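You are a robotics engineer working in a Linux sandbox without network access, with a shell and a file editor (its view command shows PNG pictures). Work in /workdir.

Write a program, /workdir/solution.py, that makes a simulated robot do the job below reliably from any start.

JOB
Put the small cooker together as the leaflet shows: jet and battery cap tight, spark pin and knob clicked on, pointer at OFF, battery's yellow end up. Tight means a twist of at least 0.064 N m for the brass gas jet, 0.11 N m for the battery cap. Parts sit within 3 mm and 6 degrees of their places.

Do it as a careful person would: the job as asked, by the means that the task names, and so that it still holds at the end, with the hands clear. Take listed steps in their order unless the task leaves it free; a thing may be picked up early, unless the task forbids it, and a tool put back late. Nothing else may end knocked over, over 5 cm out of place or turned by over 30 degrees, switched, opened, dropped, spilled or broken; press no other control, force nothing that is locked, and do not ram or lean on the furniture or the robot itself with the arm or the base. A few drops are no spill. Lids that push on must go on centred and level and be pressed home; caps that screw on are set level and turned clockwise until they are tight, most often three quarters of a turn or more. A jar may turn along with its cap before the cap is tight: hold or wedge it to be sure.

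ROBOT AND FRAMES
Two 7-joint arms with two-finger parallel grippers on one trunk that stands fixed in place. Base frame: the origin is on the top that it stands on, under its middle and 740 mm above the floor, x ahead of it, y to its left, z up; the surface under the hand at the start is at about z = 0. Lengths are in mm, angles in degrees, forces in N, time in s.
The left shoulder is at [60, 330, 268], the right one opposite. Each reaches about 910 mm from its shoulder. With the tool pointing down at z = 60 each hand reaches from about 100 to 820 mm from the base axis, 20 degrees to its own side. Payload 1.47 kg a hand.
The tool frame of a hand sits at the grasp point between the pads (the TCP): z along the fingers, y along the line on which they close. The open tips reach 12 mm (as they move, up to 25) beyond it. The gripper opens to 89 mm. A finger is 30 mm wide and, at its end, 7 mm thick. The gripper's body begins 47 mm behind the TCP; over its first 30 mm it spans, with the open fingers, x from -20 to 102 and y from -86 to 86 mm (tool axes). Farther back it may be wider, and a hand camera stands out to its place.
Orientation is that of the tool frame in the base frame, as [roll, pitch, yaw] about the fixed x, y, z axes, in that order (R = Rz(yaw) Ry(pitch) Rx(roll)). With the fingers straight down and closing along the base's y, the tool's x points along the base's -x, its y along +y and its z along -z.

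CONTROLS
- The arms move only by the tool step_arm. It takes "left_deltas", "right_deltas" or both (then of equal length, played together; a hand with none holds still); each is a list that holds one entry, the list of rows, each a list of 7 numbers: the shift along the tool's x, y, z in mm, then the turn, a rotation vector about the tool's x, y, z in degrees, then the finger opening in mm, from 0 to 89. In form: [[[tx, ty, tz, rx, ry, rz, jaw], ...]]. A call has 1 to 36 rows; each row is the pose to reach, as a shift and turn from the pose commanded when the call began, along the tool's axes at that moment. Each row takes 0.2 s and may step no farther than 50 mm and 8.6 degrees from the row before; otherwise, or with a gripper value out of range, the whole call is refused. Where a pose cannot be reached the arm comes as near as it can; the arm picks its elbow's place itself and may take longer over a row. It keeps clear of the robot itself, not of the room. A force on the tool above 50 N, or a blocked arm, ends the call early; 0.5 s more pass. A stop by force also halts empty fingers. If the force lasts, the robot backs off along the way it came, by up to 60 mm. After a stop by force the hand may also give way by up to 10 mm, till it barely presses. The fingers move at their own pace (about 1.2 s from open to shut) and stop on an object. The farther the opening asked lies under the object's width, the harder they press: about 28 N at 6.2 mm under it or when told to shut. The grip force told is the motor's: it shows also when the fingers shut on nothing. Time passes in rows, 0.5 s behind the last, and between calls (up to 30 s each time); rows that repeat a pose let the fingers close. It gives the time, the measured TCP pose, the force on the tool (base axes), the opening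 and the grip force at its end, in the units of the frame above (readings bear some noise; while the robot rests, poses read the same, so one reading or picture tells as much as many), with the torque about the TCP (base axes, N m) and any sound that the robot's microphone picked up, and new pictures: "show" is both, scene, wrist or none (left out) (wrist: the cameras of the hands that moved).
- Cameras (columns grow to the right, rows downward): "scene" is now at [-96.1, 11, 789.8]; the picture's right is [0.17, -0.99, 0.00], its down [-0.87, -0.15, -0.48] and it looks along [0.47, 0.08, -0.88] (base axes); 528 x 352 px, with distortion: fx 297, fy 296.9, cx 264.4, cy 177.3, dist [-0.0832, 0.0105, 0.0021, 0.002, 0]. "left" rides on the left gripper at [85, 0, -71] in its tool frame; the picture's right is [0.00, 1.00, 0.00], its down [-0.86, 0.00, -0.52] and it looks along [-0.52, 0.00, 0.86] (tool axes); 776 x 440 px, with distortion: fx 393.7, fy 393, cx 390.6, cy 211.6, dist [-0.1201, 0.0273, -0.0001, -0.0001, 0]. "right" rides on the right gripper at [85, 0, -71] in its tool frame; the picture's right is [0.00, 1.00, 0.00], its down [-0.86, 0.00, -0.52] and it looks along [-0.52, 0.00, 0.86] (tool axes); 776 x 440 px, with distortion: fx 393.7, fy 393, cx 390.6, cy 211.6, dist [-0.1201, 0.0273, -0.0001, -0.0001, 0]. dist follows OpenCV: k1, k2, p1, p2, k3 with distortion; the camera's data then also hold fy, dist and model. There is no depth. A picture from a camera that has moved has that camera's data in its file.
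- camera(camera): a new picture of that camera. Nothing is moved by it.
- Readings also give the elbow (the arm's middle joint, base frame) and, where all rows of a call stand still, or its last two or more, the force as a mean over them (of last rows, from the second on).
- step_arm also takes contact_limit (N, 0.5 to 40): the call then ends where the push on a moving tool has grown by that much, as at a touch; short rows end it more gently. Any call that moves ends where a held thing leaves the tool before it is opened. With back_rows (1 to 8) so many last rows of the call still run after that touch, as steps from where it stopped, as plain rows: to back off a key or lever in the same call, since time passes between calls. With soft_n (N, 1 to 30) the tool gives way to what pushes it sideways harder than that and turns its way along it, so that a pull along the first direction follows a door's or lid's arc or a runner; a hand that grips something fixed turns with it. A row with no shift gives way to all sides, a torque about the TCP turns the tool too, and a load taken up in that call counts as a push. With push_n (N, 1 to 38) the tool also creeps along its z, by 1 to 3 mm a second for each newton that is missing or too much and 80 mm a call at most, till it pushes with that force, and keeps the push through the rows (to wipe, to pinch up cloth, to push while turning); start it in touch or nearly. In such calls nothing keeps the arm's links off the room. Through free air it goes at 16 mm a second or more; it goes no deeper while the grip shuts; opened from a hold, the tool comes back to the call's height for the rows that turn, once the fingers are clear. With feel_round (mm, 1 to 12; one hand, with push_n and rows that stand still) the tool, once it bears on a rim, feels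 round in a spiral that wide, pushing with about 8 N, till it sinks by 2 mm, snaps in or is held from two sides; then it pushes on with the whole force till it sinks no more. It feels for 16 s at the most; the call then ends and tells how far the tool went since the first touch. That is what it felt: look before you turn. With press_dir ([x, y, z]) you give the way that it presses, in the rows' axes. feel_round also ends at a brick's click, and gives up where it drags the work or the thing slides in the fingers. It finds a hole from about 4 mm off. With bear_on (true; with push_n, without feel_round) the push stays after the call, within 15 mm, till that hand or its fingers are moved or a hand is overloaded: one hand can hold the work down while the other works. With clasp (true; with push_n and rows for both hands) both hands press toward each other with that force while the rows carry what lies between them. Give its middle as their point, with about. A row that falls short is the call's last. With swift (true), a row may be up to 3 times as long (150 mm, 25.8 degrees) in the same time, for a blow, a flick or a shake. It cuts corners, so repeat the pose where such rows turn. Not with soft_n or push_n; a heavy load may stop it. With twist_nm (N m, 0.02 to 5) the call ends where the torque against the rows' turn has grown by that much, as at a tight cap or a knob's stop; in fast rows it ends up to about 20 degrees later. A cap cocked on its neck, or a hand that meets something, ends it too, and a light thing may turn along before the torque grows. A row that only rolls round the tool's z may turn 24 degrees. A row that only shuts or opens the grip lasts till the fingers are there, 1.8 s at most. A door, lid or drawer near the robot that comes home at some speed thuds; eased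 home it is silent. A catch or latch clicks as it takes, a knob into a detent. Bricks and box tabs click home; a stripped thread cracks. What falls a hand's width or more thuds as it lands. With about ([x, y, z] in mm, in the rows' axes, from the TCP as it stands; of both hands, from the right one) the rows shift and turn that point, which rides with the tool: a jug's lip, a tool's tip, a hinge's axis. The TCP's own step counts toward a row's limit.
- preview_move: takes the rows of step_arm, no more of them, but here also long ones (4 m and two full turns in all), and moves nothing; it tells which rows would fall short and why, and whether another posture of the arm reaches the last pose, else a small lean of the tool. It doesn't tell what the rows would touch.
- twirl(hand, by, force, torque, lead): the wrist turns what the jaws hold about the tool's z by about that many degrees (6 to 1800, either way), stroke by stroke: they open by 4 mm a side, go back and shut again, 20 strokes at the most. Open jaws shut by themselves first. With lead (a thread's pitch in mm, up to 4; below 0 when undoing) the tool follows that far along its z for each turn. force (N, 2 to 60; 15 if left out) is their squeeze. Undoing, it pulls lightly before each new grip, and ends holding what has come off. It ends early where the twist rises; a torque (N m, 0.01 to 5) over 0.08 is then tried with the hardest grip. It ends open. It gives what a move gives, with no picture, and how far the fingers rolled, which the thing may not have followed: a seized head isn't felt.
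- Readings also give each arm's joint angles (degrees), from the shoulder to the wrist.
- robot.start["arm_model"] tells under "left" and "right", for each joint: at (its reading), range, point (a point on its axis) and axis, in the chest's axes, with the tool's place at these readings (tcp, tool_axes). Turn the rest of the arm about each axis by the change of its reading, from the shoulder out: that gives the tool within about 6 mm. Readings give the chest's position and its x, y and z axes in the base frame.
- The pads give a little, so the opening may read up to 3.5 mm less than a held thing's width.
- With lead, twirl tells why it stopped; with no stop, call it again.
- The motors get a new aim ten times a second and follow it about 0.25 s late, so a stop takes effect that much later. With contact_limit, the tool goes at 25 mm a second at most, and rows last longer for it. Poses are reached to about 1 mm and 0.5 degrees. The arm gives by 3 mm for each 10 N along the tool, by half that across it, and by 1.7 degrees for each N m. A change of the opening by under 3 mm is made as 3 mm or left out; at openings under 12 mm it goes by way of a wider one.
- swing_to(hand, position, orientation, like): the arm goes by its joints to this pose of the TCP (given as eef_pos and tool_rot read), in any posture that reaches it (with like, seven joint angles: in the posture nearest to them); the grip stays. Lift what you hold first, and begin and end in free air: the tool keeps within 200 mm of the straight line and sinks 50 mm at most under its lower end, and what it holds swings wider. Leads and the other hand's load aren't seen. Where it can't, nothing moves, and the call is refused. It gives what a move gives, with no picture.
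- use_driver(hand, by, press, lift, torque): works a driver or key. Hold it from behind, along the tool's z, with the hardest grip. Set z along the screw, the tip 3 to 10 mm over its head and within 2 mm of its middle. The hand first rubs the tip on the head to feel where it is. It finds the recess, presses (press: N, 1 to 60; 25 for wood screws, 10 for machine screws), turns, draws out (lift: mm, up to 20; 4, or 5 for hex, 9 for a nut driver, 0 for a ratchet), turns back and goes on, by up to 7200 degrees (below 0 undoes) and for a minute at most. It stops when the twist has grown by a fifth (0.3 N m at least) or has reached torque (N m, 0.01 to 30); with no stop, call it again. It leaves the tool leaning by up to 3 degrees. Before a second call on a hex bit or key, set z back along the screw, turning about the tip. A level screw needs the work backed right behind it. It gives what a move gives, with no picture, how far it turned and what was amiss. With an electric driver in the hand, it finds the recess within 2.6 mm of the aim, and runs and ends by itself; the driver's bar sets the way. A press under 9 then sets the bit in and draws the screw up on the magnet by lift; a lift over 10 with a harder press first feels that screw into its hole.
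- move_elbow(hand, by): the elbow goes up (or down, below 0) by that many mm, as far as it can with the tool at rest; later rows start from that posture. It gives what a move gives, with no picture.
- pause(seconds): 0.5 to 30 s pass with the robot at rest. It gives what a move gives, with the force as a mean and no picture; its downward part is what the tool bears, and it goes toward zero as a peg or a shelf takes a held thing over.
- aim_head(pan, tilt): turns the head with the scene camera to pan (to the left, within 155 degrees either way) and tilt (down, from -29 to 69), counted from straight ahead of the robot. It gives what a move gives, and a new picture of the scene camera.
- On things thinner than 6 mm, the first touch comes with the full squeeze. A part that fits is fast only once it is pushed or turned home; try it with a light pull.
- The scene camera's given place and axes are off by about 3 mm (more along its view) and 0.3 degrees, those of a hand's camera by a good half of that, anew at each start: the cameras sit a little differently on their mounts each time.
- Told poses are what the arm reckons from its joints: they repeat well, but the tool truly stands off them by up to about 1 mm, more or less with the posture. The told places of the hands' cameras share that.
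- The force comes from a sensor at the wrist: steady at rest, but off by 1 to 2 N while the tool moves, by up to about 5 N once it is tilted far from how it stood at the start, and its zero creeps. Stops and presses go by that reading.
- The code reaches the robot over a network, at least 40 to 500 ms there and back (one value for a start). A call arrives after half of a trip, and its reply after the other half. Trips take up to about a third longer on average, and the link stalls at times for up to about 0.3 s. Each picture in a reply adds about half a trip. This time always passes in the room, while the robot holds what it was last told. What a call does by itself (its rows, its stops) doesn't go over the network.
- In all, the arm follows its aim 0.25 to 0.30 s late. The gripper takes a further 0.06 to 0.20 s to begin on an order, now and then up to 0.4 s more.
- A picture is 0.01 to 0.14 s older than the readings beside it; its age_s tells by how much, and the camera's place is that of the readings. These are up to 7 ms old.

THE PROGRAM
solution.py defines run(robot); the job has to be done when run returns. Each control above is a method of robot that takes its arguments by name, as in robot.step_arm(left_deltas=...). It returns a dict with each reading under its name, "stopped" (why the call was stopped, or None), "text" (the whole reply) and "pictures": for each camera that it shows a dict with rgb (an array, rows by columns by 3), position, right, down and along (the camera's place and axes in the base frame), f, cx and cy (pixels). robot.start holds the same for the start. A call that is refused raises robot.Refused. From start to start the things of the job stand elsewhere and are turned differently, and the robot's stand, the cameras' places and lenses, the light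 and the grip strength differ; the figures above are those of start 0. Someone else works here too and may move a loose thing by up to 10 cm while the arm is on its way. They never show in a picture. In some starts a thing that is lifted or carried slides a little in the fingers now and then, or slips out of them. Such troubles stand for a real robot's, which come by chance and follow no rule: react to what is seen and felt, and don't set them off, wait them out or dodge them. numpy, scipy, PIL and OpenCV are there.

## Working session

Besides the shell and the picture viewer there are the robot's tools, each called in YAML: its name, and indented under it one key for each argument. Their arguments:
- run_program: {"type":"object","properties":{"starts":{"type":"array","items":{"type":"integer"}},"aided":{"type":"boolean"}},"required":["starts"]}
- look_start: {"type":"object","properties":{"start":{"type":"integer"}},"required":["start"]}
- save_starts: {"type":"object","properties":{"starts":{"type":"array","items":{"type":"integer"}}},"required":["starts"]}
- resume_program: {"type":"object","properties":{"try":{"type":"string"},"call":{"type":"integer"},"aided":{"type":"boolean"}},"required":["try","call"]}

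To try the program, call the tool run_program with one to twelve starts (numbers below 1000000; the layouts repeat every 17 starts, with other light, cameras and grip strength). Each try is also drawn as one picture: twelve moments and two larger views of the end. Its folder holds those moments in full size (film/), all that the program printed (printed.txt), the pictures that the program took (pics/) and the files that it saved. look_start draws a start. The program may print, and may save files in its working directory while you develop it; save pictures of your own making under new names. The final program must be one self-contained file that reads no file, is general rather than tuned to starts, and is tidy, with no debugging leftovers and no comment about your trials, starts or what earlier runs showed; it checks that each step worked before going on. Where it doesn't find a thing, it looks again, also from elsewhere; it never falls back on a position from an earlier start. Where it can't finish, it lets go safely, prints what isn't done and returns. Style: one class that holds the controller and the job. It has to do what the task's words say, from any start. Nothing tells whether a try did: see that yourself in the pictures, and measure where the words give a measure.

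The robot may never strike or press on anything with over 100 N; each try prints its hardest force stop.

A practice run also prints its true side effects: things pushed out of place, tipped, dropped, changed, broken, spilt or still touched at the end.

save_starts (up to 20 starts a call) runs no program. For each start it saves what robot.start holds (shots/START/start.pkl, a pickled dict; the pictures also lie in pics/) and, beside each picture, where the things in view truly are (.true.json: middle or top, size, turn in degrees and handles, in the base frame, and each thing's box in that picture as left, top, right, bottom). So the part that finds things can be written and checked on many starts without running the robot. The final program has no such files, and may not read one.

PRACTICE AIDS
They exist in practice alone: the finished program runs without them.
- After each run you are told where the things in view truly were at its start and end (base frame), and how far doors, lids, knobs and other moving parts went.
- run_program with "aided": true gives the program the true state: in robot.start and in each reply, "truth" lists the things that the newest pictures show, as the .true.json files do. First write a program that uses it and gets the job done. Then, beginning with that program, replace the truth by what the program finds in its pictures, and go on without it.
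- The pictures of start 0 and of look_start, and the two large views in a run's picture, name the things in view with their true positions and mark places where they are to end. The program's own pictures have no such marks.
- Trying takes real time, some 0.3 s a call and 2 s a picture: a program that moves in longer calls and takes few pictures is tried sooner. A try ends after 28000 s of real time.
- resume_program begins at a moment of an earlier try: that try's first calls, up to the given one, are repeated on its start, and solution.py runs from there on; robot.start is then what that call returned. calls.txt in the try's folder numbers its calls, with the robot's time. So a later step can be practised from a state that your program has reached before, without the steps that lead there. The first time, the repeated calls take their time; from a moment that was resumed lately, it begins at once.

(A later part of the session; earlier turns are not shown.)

```bash
cd /workdir/dev; cat p_parts.py; cat p_see.py; cat lg pv
```

```text
def jaws(width):
    """Both fingers and their links at an opening, in the tool frame."""
    tip = tip_reach(width)
    cuts = ((0, 0, 0), (0, 15, 7.5), (17, 15, 8.5), (17.5, 15, 13), (38, 15, 17), (50, 17, 27), (66, 17, 42), (66, 0, 0))
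    return shape(*(loft([[(x, side * (width / 2 + y), tip - back) for x, y in ((-a, 0), (a, 0), (a, b), (-a, b))]
                         for back, a, b in cuts], BLACK, 50) for side in (1, -1)))


def hand_gap(tool, shut, opened, points):
    """How far the hand stays from points while it comes down to a pose and works between two openings."""
    x, y, z = carry(inv(tool), points).T
    tip, half = tip_reach(shut), opened / 2
    boxes = ((-15, 15, shut / 2, half + 8, tip), (-15, 15, shut / 2, half + 17, tip - 17),
             (-15, 15, shut / 2, half + 27, tip - 38), (-17, 17, shut / 2, half + 42, tip - 46), (-45, 105, -86, 86, -47))
    return min(np.max([back - x, x - front, inner - np.abs(y), np.abs(y) - outer, z - end], axis=0).min()
               for back, front, inner, outer, end in boxes)


# ---------------------------------------------------------------- the cooker

# The body's frame has its origin under the middle of the well; OFF lies towards its y from the valve.
POST, VALVE, NECK = (0, 37.2), (140, -52), (140, 55)
CASE = rings([(9, 10), (9, 64.5), (6.6, DECK)], at=(45, 0), spread=(135.6, 95.6))
WELL_PIECES = (
    lathe([(47.8, 45), (47.8, 70), (46.4, 76), (44.8, 76), (44.8, 49.9), (10.1, 49.9), (9, 56.2), (0, 56.2), (0, 45)]),
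    lathe([(0, 56.2), (3, 56.2), (3, 63.5), (2, 64.5), (0, 64.5)], BRASS, corners=16),
    lathe([(0, 50), (1.8, 50), (1.8, 61), (0, 61)], at=POST, corners=16))
VALVE_PIECES = (
    lathe([(0, 70), (8, 70), (8, 76.5), (6.4, 78), (0, 78)], at=VALVE, corners=24),
    lathe([(0, 78), (2.8, 78), (2.8, 89.2), (2, 90), (0, 90)], BRASS, at=VALVE, corners=16))
NECK_PIECE = lathe([(7.6, 70), (11.1, 70), (11.1, 76), (7.6, 76)], BLACK, at=NECK, corners=32)
CASE_PIECE = loft(np.concatenate([CASE, rings([(47.8, DECK), (47.8, 10)])]), GREY, 6, 0.03)
TRAY = shape(loft(rings([(15, 0), (15, 13.7), (14, 13.7), (14, TRAY_FLOOR)], corners=16, spread=(109.7, 134.7)), MIRROR, 4), period=180)
PRONG = [(72.3, 10), (82.5, 10), (82.5, 49.8), (34.3, 49.8), (34.3, 41.9), (72.3, 33.7)]
SOCKETS = {'well': shape(*WELL_PIECES), 'valve': shape(*VALVE_PIECES), 'neck': shape(NECK_PIECE)}

# All things, standing on their feet, in the order in which they are looked for.
SHAPES = {
    'body': shape(*WELL_PIECES, *VALVE_PIECES, NECK_PIECE, CASE_PIECE, period=360),
    'tray': TRAY,
    'other tray': TRAY,
    'pot stand': shape(
        lathe([(71.9, 0), (79.7, 0), (79.7, 10), (71.9, 10)], BLACK, corners=72),
        *(plate(PRONG, 4.5, BLACK, yaw, (76, 45)) for yaw in (45, 135, 225, 315)), period=90),
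    'drip ring': shape(
        lathe([(48.8, 0), (70, 0), (70, 11.7), (68.5, 11.7), (68.5, 1.6), (50.6, 1.6), (50.6, 11.7), (48.8, 11.7)], corners=72)),
    'collar': shape(lathe([(8.6, 0), (26, 0), (26, 8), (8.6, 8.3)], RED)),
    'flame ring': shape(
        lathe([(10.8, 0), (23, 0), (23, 7), (28.9, 7), (28.9, 14.5), (27.9, 16.5), (26, 18.2), (23, 19), (10.8, 19.3)], BRASS)),
    'burner cup': shape(
        lathe([(10.8, 0), (17, 0), (17, 29), (29.1, 29), (29.1, 41), (24.2, 41), (24.2, 34), (10.8, 34)])),
    'knob': shape(
        lathe([(0, 0), (18.9, 0), (18.8, 12), (0, 12)], BLACK),
        plate([(-18.5, 12), (18.5, 12), (18.3, 25), (17.4, 26.5), (-17.4, 26.5), (-18.3, 25)], 11.4, BLACK),
        plate([(2.2, 26.5), (16.6, 26.5), (16.6, 27), (2.2, 27)], 3.1, GREY), period=360),
    'battery cap': shape(lathe([(0, 0), (16.7, 0), (16.7, 19), (16, 23.4), (0, 25)], BLACK)),
    'crown': shape(
        lathe([(0, 0), (10, 0), (10, 7), (18.8, 7), (19.25, 13.8), (18.8, 15.1), (17.5, 16), (15, 16.5), (0, 17.5)], BLACK)),
    'battery': shape(
        lathe([(0, 0), (6.9, 0), (6.9, 33.6), (0, 33.6)], BLUE, corners=24),
        lathe([(0, 33.6), (6.9, 33.6), (6.9, 48.4), (0, 48.4)], BRASS, corners=24),
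        lathe([(0, 48.4), (2.65, 48.4), (2.65, 50), (0, 50)], corners=16)),
    'jet': shape(
        lathe([(0, 0), (7.35, 0), (7.35, 12), (0, 12)], BRASS, corners=6),
        lathe([(0, 12), (6.75, 12), (6.75, 15), (3, 19), (0, 19)], BRASS, corners=24), period=60),
    'spark pin': shape(
        lathe([(0, 0), (5.95, 0), (5.95, 31), (5.3, 33), (3, 36), (1.8, 36.4), (0, 36.4)], corners=24),
        lathe([(0, 36.4), (0.8, 36.4), (0.8, 43), (0, 43)], corners=16)),
}
DECK_SHAPE = shape(CASE_PIECE)
BATTERY_HOLDER = shape(lathe([(7.3, 0), (11.3, 0), (11.3, 14), (7.3, 14)], BLACK, corners=32))
TRAYS = ('tray', 'other tray')
# What parts may stand on: its name, its middle and half sizes, and its height.
FLOORS = [(tray, (0, 0), (124, 149), TRAY_FLOOR) for tray in TRAYS] + [('body', (45, 0), (144, 104), DECK)]
LEAST_RATING = dict.fromkeys(SHAPES, 0.42) | {'body': 0.3, 'spark pin': 0.38, 'battery': 0.35, 'tray': 0.55, 'other tray': 0.55, 'crown': 0.58, 'battery cap': 0.55}
LOOKALIKES = (('knob', 'battery cap', 'crown'), ('battery', 'jet'))


def step(base, at, seated, entered, rim, width, tips, turns=(0,), offsets=((0, 0), (7, 0), (-7, 0)), leans=(12, 22),
         play=9, yaw=0, period=15, click=0, lead=0, twist=0):
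    """One step of the leaflet.

    The part goes onto base, at a point of the body, turned by yaw and any number of periods. Its foot is at the height
    seated when it is home, under entered once it has found its way, and at rim at most when it has missed. The fingers
    take it where it is width wide, with their tips that far above its foot, and stand open by play around it; the hand
    has one of the turns against it, and one of the offsets or leans. It may need a force to click on, or have a thread.
    Its holds are its poses in the tool frame, each with a cost."""
    reach = tip_reach(width)
    tools = [(8 * abs(x), pose_of([x, y, tips + reach], upright(0))) for x, y in offsets]
    tools += [(20 * lean, pose_of([-7, 0, tips - 1], upright(0) @ turn(1, -lean)) @ pose_of([-14, 0, -reach])) for lean in leans]
    holds = [(cost, inv(spun(way) @ tool)) for cost, tool in tools for way in turns]
    return SimpleNamespace(base=base, seat=pose_of([*at, seated], turn(2, yaw)), seated=seated, entered=entered, rim=rim,
                           width=width, opening=width + play, holds=holds, period=period, click=click, lead=lead, twist=twist)


STEPS = {
    'jet': step('well', (0, 0), 57, 62.5, 65, 14.7, 3, [30], [(x, 0) for x in (0, 5, -5, 10, -10)], lead=1, twist=0.1),
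    'spark pin': step('well', POST, 50, 56, 62, 11.9, 11, [0], [(-11.5, 0)], (), play=5.5, yaw=90, period=360, click=20),
    'burner cup': step('well', (0, 0), 50, 53, 77, 58, 29),
    'drip ring': step('well', (0, 0), 70, 73, 77, 4.5, 5, [0], [(0, 68), (0, -68)], ()),
    'flame ring': step('burner cup', (0, 0), 84, 87.5, 92, 57.5, 10),
    'crown': step('flame ring', (0, 0), 96, 99, 104, 37.6, 9),
    'collar': step('valve', VALVE, 70, 73.5, 91, 52, 2, play=8),
    'knob': step('valve', VALVE, 79.7, 85, 91, 12.1, 14.5, [0, 180], leans=(), yaw=90, period=360, click=22),
    'battery': step('neck', NECK, 40, 50, 77, 13.9, 38),
    'battery cap': step('neck', NECK, 70, 77.5, 91, 32.5, 12, lead=2, twist=0.17),
    'pot stand': step('drip ring', (0, 0), 70, 75, 83, 4.6, 40, [45], [(45, 0), (-45, 0)], (), play=12, period=90),
}
FEEL_PATTERN = [np.zeros(3), *(1.3 * heading(np.arange(0, 360, 60))), *(2.6 * heading(np.arange(30, 390, 40)))]


def above(tool, place):
    """A tool's pose drawn back so far that a part from that place can be carried."""
    return tool @ pose_of([0, 0, -max(70, CARRY - place[2, 3]) / abs(tool[2, 2])])


def tools_for(place, hold, period):
    """The poses of a hand that holds a part so, with the part at its place and turned by each period."""
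    return [place @ spun(yaw) @ inv(hold) for yaw in np.arange(0, 360, period)]

# ---------------------------------------------------------------- pictures

def make_view(picture, hand, tool, mount, width):
    """A hand camera's picture without lens distortion, with its edge directions and kinds of paint."""
    f = picture['f']
    lens = np.array([[f, 0, picture['cx']], [0, picture.get('fy', f), picture['cy']], [0, 0, 1]])
    ideal = np.array([[f, 0, CANVAS[0] / 2], [0, f, CANVAS[1] / 2], [0, 0, 1]])
    bend = np.array(picture.get('dist', np.zeros(5)))
    source = cv2.initUndistortRectifyMap(lens, bend, None, ideal, CANVAS, cv2.CV_32FC2)[0]
    rgb = cv2.remap(picture['rgb'].astype(np.float32), source, None, cv2.INTER_CUBIC, borderMode=cv2.BORDER_REPLICATE)
    rgb = np.maximum(rgb, 0)
    inside = np.all((source > 3) & (source < np.array(picture['rgb'].shape[1::-1]) - 4), axis=-1)
    tone = cv2.GaussianBlur(np.sqrt(rgb + 25) * 16, (0, 0), 0.8)
    gx, gy = (cv2.Sobel(tone, cv2.CV_32F, *order, scale=0.125) for order in ((1, 0), (0, 1)))
    xx, xy, yy = ((a * b).sum(-1) for a, b in ((gx, gx), (gx, gy), (gy, gy)))
    faint = max(9.0, 6 * np.median((xx + yy)[inside]))
    edges = np.stack([xx - yy, 2 * xy], -1) * (inside / (xx + yy + faint))[..., None]
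    view = SimpleNamespace(hand=hand, tool=tool, camera=tool @ mount, covers=[(jaws(width), tool)], focal=f,
                           tone=tone, edges=edges.astype(np.float32), inside=inside)
    covered = np.zeros(inside.shape, np.uint8)
    for quad in project(view, carry(tool, view.covers[0][0].quads))[0]:
        cv2.fillConvexPoly(covered, quad.astype(np.int32), 1)
    view.free = inside & (cv2.dilate(covered, np.ones((13, 13), np.uint8)) == 0)
    view.paints = paints_of(cv2.GaussianBlur(rgb, (0, 0), 0.7), inside, inside & (covered > 0))
    return view


def told_camera(picture):
    axes = Rotation.from_matrix(np.array([picture[key] for key in ('right', 'down', 'along')]).T)
    return pose_of(picture['position'], axes.as_matrix())


def paints_of(rgb, inside, fingers):
    """The kind of paint at each pixel; the colour cast comes from pale areas, the black level from the fingers."""
    light = rgb.mean(-1) + 1
    pale = inside & (light >= np.median(light[inside])) & (np.ptp(rgb, axis=-1) < 0.3 * light)
    if pale.any():
        rgb = rgb / np.median(rgb[pale] / light[pale, None], axis=0)
    red, yellow = np.moveaxis(-np.diff(rgb, axis=-1), -1, 0) / (3 * light + 30)
    dark = light < 2.2 * np.median(light[fingers])
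    kinds = [yellow < -0.07, yellow > np.maximum(0.09, red), red > 0.1, dark]
    return np.select(kinds, [BLUE, BRASS, RED, BLACK], GREY).astype(np.uint8)


def project(view, points):
    """Pixels of points, and the points in the camera's frame."""
    c = (points - view.camera[:3, 3]) @ view.camera[:3, :3]
    return c[..., :2] * (view.focal / np.maximum(c[..., 2:], 1)) + np.array(CANVAS) / 2, c


def sample(image, pixels):
    """Picture values at a table of pixels."""
    return cv2.remap(image, pixels.astype(np.float32), None, cv2.INTER_LINEAR)


def lookup(image, pixels):
    """Picture values at the nearest pixels."""
    x, y = np.moveaxis(np.clip(pixels + 0.5, 0, np.array(CANVAS) - 1).astype(int), -1, 0)
    return image[y, x]


def hidden(eye, points, things):
    """Which points the placed shapes hide from an eye."""
    covered = np.zeros(len(points), bool)
    for s, T in things:
        rays, middle = (points - eye) @ T[:3, :3], (carry(T, s.middle) - eye) @ T[:3, :3]
        near = np.flatnonzero(~covered & (norm(np.cross(unit(rays), middle)) < s.radius))
        if len(near):
            corners = s.quads - s.middle + middle
            depth = np.sum(corners[:, 0] * s.normals, axis=1)
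            corners, rays = corners[depth < 0], rays[near].astype(np.float32)
            fence = np.cross(corners, np.roll(corners, -1, 1))
            fence *= np.sign(np.sum(fence.sum(1) * corners[:, 0], axis=1))[:, None, None]
            behind = rays @ s.normals[depth < 0].T.astype(np.float32) < depth[depth < 0] - 0.35
            for k in range(4):
                behind &= rays @ fence[:, k].T.astype(np.float32) >= 0
            covered[near] = behind.any(axis=1)
    return covered


def outline(view, s, T, others=(), most=500):
    """The edges of a placed shape that show in a view: points, the picture's directions across them, pixel lengths."""
    eye = view.camera[:3, 3]
    facing = np.einsum('nkj,nj->nk', s.sides, (eye - T[:3, 3]) @ T[:3, :3] - s.points) > 0
    index = np.flatnonzero((facing[:, 0] != facing[:, 1]) | s.crease & facing[:, 0])
    stride = max(1, len(index) / most)
    index = index[np.arange(0, len(index) - 0.5, stride).astype(int)]
    index = index[~hidden(eye, carry(T, s.points[index]), [(s, T), *others])]
    points = carry(T, s.points[index])
    along = project(view, points + 0.1 * s.tangents[index] @ T[:3, :3].T)[0] - project(view, points)[0]
    return points, along[:, ::-1] * [1, -1] / (norm(along)[:, None] + 1e-9), norm(along) * 10 * s.lengths[index] * stride, s.trust[index]


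def doubled(across):
    """Directions as vectors of twice their angle, so that opposite ones agree."""
    return np.stack([across[..., 0] ** 2 - across[..., 1] ** 2, 2 * across[..., 0] * across[..., 1]], -1)


def nearest_edges(view, pixels, across, reach):
    """Offsets from pixels to the edges that the picture shows beside them, and how sure each is."""
    steps = np.arange(-reach - 1, reach + 1.1, 0.5)
    line = pixels[:, None] + steps[:, None] * across[:, None]
    slope = norm(sample(view.tone, line + 0.5 * across[:, None]) - sample(view.tone, line - 0.5 * across[:, None]))
    clear = np.maximum(0, np.sum(sample(view.edges, line) * doubled(across)[:, None], axis=-1))[:, 1:-1]
    before, here, after = slope[:, :-2], slope[:, 1:-1], slope[:, 2:]
    worth = ((here >= before) & (here > after)) * clear * np.sqrt(here) * np.exp(-(steps[1:-1] / reach) ** 2 * 1.5)
    best = np.arange(len(pixels)), worth.argmax(axis=1)
    shift = 0.25 * (after - before)[best] / np.maximum((2 * here - before - after)[best], 1e-6)
    return steps[1:-1][best[1]] + np.clip(shift, -0.25, 0.25), clear[best] * (worth[best] > 0)


def matches(view, s, T, others, reach):
    """The outline's points in a view, each with its direction, length, offset to an edge and sureness."""
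    points, across, length, trust = outline(view, s, T, [*view.covers, *others])
    pixels = project(view, points)[0]
    keep = lookup(view.inside, pixels)
    found = nearest_edges(view, pixels[keep], across[keep], reach) if keep.any() else (length[keep], length[keep])
    return points[keep], across[keep], (length * trust)[keep], *found


def nudge(shift):
    """The placement for a small shift and rotation vector."""
    return pose_of(shift[:3], Rotation.from_rotvec(shift[3:]).as_matrix())


def fit(s, T, views, loose, others=(), reaches=(6, 4, 2.5, 1.5, 1.5), frame=np.eye(3), mount=(1e-3, 1e-3)):
    """Draws a placed shape onto the edges of views; loose and mount are the expected errors in mm and degrees.

    Gives the placement and the correction of the cameras' mount that goes with it."""
    spread = np.r_[loose[:3], np.radians(loose[3:]), [mount[0]] * 3, [np.radians(mount[1])] * 3, [0.25] * 3 * len(views)]
    x = np.zeros(len(spread))

    def placed():
        return pose_of(T[:3, 3], frame) @ nudge(x[:6]) @ pose_of(np.zeros(3), frame.T @ T[:3, :3])

    for reach in reaches:
        rows, offsets, weights, P = [], [], [], placed()
        for k, view in enumerate(views):
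            view = SimpleNamespace(**vars(view))
            view.camera = pose_of(-x[12 + 3 * k:15 + 3 * k]) @ view.camera @ nudge(x[6:12])
            points, across, length, offset, sure = matches(view, s, P, others, reach)
            c = project(view, points)[1]
            near = np.c_[across, -np.sum(across * c[:, :2], axis=1) / c[:, 2]] * view.focal / c[:, 2:]
            far = near @ view.camera[:3, :3].T
            row = np.zeros((len(c), len(x)))
            row[:, :12] = np.c_[far @ frame, np.cross(points - P[:3, 3], far) @ frame, -near, np.cross(near, c)]
            row[:, 12 + 3 * k:15 + 3 * k] = far
            rows.append(row)
            offsets.append(offset)
            weights.append(sure ** 2 * np.minimum(length, 8) / 12)
        rows, offsets, weights, step = np.vstack(rows), np.concatenate(offsets), np.concatenate(weights), 0 * x
        for scale in np.array([1.0, 0.6, 0.4, 0.3, 0.3]) * reach:
            w = weights / (scale ** 2 + (offsets - rows @ step) ** 2)
            step = np.linalg.solve(rows.T * w @ rows + np.diag(spread ** -2), rows.T @ (w * offsets) - x / spread ** 2)
        x += step
    return placed(), nudge(x[6:12])


def agreement(s, T, views, others=()):
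    """The share of a placed shape's outline that lies on edges, and how many pixels of it show."""
    good = shown = 0
    for view in views:
        _, _, length, offset, sure = matches(view, s, T, others, 2)
        good, shown = good + length @ (sure * (np.abs(offset) < 1.5)), shown + length.sum()
    return good / (shown + 10), shown


def skin(view, s, T, others=(), most=150):
    """Points spread over the faces of a placed shape that show in a view, and their paints."""
    eye, count = view.camera[:3, 3], np.arange(most) + 0.5
    facing = np.sum(unit((eye - T[:3, 3]) @ T[:3, :3] - s.quads[:, 0]) * s.normals, axis=1)
    share = np.cumsum(s.areas * np.maximum(0, facing - 0.15))
    index = np.searchsorted(share, count / most * share[-1])
    u, v = 0.2 + 0.6 * (count * [[0.755], [0.570]] % 1)
    points = carry(T, np.einsum('kn,nkj->nj', [(1 - u) * (1 - v), u * (1 - v), u * v, (1 - u) * v], s.quads[index]))
    keep = (s.paints[index] != MIRROR) & ~hidden(eye, points, [(s, T), *others])
    return points[keep], s.paints[index][keep]


def rating(s, T, views, others=()):
    """How well views bear out a placed shape, by its edges and by each of its paints: from 0 to 1."""
    right, count = np.zeros(5), np.zeros(5)
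    for view in views:
        points, paints = skin(view, s, T, [*view.covers, *others])
        pixels = project(view, points)[0]
        free = lookup(view.free, pixels)
        right += np.bincount(paints, free & (lookup(view.paints, pixels) == paints), 5)
        count += np.bincount(paints, free, 5)
    weight = np.minimum(count / 5, 1)
    painted = (weight @ (right / np.maximum(count, 1)) + 0.01) / (weight.sum() + 0.01)
    return agreement(s, T, views, others)[0] * np.sqrt(painted)


def glance(view, image, points, shifts):
    """Picture values at points, for each of many shifts of them."""
    c, moved = project(view, points)[1].astype(np.float32), (shifts @ view.camera[:3, :3]).astype(np.float32)
    x, y, z = (moved[:, k, None] + c[:, k] for k in range(3))
    z = np.maximum(z, 1) / np.float32(view.focal)
    return cv2.remap(image, x / z + CANVAS[0] // 2, y / z + CANVAS[1] // 2, cv2.INTER_NEAREST)


def scan(s, views, spots, placings, step):
    """Rough scores of a shape, for each placing shifted to each spot of a grid with that step."""
    on_edge, length_seen, painted, skin_seen = np.zeros((4, len(placings), len(spots)))
    tiles = np.round(spots / max(110, 2 * s.radius) * [1, 1, 4]) @ [1, 100, 10000]
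    for view in views:
        pixels, c = project(view, spots)
        seen = np.all(np.abs(pixels / CANVAS - 0.5) < 0.55, axis=1) & (c[:, 2] > 40)
        if not seen.any():
            continue
        blur = 0.4 * step * view.focal / np.median(c[seen, 2])
        edges = np.dstack([cv2.GaussianBlur(view.edges * view.free[..., None], (0, 0), blur), view.free])
        paints = (view.paints + 1) * view.free
        for tile in np.unique(tiles[seen]):
            index = np.flatnonzero(seen & (tiles == tile))
            middle = spots[index].mean(0)
            for k, placing in enumerate(placings):
                T = pose_of(middle) @ placing
                points, across, length, _ = outline(view, s, T, most=70)
                found = glance(view, edges, points, spots[index] - middle)
                on_edge[k, index] += np.tensordot(found[..., :2], doubled(across) * length[:, None])
                length_seen[k, index] += found[..., 2] @ length
                points, wanted = skin(view, s, T, most=24)
                if len(points):
                    found = glance(view, paints, points, spots[index] - middle)
                    painted[k, index] += np.sum(found == wanted + 1, axis=1)
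                    skin_seen[k, index] += np.sum(found > 0, axis=1)
    return on_edge / (length_seen + 0.2 * length_seen.max() + 1) * (0.2 + painted / (skin_seen + 1))


def grid(low, high, step):
    """Points that cover a rectangle of the table."""
    x, y = np.meshgrid(*(np.arange(a, b + step / 2, step) for a, b in zip(low[:2], high[:2])))
    return np.stack([x, y, 0 * x], -1).reshape(-1, 3).astype(float)


NEARBY = grid((-7.5, -7.5), (7.5, 7.5), 1.5)


def peaks(scores, spots, count, apart):
    """The best placing and spot of a scan, then the next best ones that lie apart."""
    best = scores.max(0)
    for _ in range(count):
        k = best.argmax()
        if best[k] <= 0:
            return
        yield scores[:, k].argmax(), spots[k]
        best = np.where(norm(spots - spots[k]) < apart, 0, best)


def search(s, views, spots, step, others=(), count=3):
    """Likely placements of a standing shape among the spots of a grid, each with its rating, the best first."""
    rough, found = [spun(yaw) for yaw in s.core.yaws], []
    for k, spot in peaks(scan(s.core, views, spots, rough, step), spots, count, 4 * step):
        closer = [rough[k] @ spun(yaw) for yaw in (np.arange(-3, 4) * 15 * step / s.radius if s.core.period else [0])]
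        around = spot + grid((-step, -step), (step, step), step / 3)
        for k, spot in peaks(scan(s.core, views, around, closer, step / 3), around, 1, step):
            T = pose_of(spot) @ closer[k]
            if s.core is not s:
                T = T @ spun(s.yaws[scan(s, views, spot[None], [spun(yaw) for yaw in s.yaws], s.step).argmax()])
            found.append(level_or_leaning(s, refine(s, T, views, others, step / 2 if s.core is s else s.step), views, others))
    return sorted(found, key=lambda f: -f[0])


def level_or_leaning(s, T, views, others):
    """A level placement with its rating, or one that leans on a thing beside it where that suits the views clearly better."""
    rate = rating(s, T, views, others)
    gaps = [norm((carry(P, each.points) - T[:3, 3])[:, :2]).min() for each, P in others]
    if 15 < s.radius < 100 and rate > 0.15 and min(gaps, default=np.inf) < s.radius:
        leaning = refine(s, T, views, others, 3, rise=4, tilt=8)
        better = rating(s, leaning, views, others)
        if tilt_of(leaning) > 1.5 and better > rate + 0.06:
            return better, leaning
    return rate, T


def refine(s, T, views, others, off, rise=1.0, tilt=0.01):
    """Fits a shape that may be off by so many mm sideways and upwards, and by so many degrees of tilt."""
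    reach = off * max(view.focal / norm(view.camera[:3, 3] - carry(T, s.middle)) for view in views)
    loose = [off, off, rise, tilt, tilt, np.degrees(off / s.radius) if s.period else 0.01]
    return fit(s, T, views, loose, others, np.maximum(1.5, reach * np.array([1.3, 0.8, 0.5, 0.25, 0])))[0]


def in_fingers(s, held, view):
    """The placement of a shape that was gripped so in the tool frame, unless a view shows clearly that it has slid."""
    tool, view = view.tool, SimpleNamespace(**vars(view) | {'inside': view.free})
    pivot = pose_of([held[0, 3], 0, 15])
    placings = [pose_of([0, 0, 0], tool[:3, :3]) @ pivot @ pose_of([0, 0, 0], turn(1, lean)) @ inv(pivot) @ held for lean in range(-18, 19, 3)]
    spots = carry(tool, grid((-2, -3), (2, 12), 1)[:, [0, 2, 1]])
    kept = fit(s, tool @ held, [view], [0.4, 0.2, 0.05, 0.01, 0.01, 0.01], frame=tool[:3, :3], reaches=(2.5, 1.5))[0]
    slid = [kept] + [pose_of(spot) @ placings[k] for k, spot in peaks(scan(s, [view], spots, placings, 1), spots, 3, 3)]
    guesses = [kept] + [fit(s, T, [view], [0.4, 0.2, 0.8, 0.5, 1.5, 0.5], frame=tool[:3, :3], reaches=(5, 3, 2, 1.5))[0] for T in slid]
    share, shown = np.array([agreement(s, T, [view]) for T in guesses]).T
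    view.dbg = share * np.minimum(1, shown / shown[0]); DBG.append((view.dbg, [inv(tool) @ T for T in guesses]))
    return guesses[np.argmax(share * np.minimum(1, shown / shown[0]) + 0.15 * (np.arange(len(guesses)) == 0))]
DBG = []


def wipe(views, s, T):
    """Takes the edges of a placed shape out of views, so that nothing else is found on them."""
    for view in views:
        spared = np.ones(view.inside.shape, np.uint8)
        pixels, c = project(view, outline(view, s, T, most=1500)[0])
        for (x, y), depth in zip(np.clip(pixels, -99, 9999).astype(int), c[:, 2]):
            cv2.circle(spared, (x, y), int(2 + 2.2 * view.focal / max(depth, 100)), 0, -1)
        view.edges = view.edges * spared[..., None]


def table_end(views, ys):
    """The first of these y at which a long edge runs along the table, or at which the views end."""
    line = np.stack(np.broadcast_arrays(np.arange(60.0, 460, 5), ys[:, None], 0), -1)
    good = seen = 0
    for view in views:
        pixels = project(view, line)[0]
        across = unit(project(view, line + [1, 0, 0])[0] - pixels)[..., ::-1] * [1, -1]
        free = lookup(view.free, pixels)
        good = good + np.sum(sample(view.edges, pixels) * doubled(across) * free[..., None], axis=(1, 2))
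        seen = seen + free.sum(1)
    return ys[np.argmax(np.r_[((good > 0.3 * seen) | (seen < 20))[:-1], True])]
#!/bin/bash
f=/workdir/runs/$(printf %03d $((10#$1)))_start$2/log.txt
awk -v s="STEP $3 call" '/^STEP/{p=index($0,s)==1} p' $f | { if [ -z "$5" ]; then grep -v "^   #.*[^P] *$\|see body.*True\|  seat" ; else cat; fi; } | sed 's/ommanded pose now lies.*got//; s/truetilt/tt/; s/  */ /g; s/yaw-\?0\.0 //g; s/tilt0\.0 //; s/tilt0 //; s/.contact_limit.: /cl/; s/step_ //; s/\[ /[/g; s/ it found no way.*//' | cut -c1-150 | head -${4:-40}
#!/usr/bin/env python3
# pv RUN cols scale n...
import sys; sys.path.insert(0,'/workdir/dev')
from lab import *
run=os.path.basename(glob.glob(R0+sys.argv[1]+'*')[0]); ims=[]
for n in sys.argv[4:]:
    v=got(run,int(n)); im=cv2.resize(v.raw[:,:,::-1],None,fx=float(sys.argv[3]),fy=float(sys.argv[3]),interpolation=cv2.INTER_AREA); cv2.putText(im,v.name,(4,14),0,0.5,(0,0,255),1); ims.append(im)
sheet(ims,int(sys.argv[2]))
```

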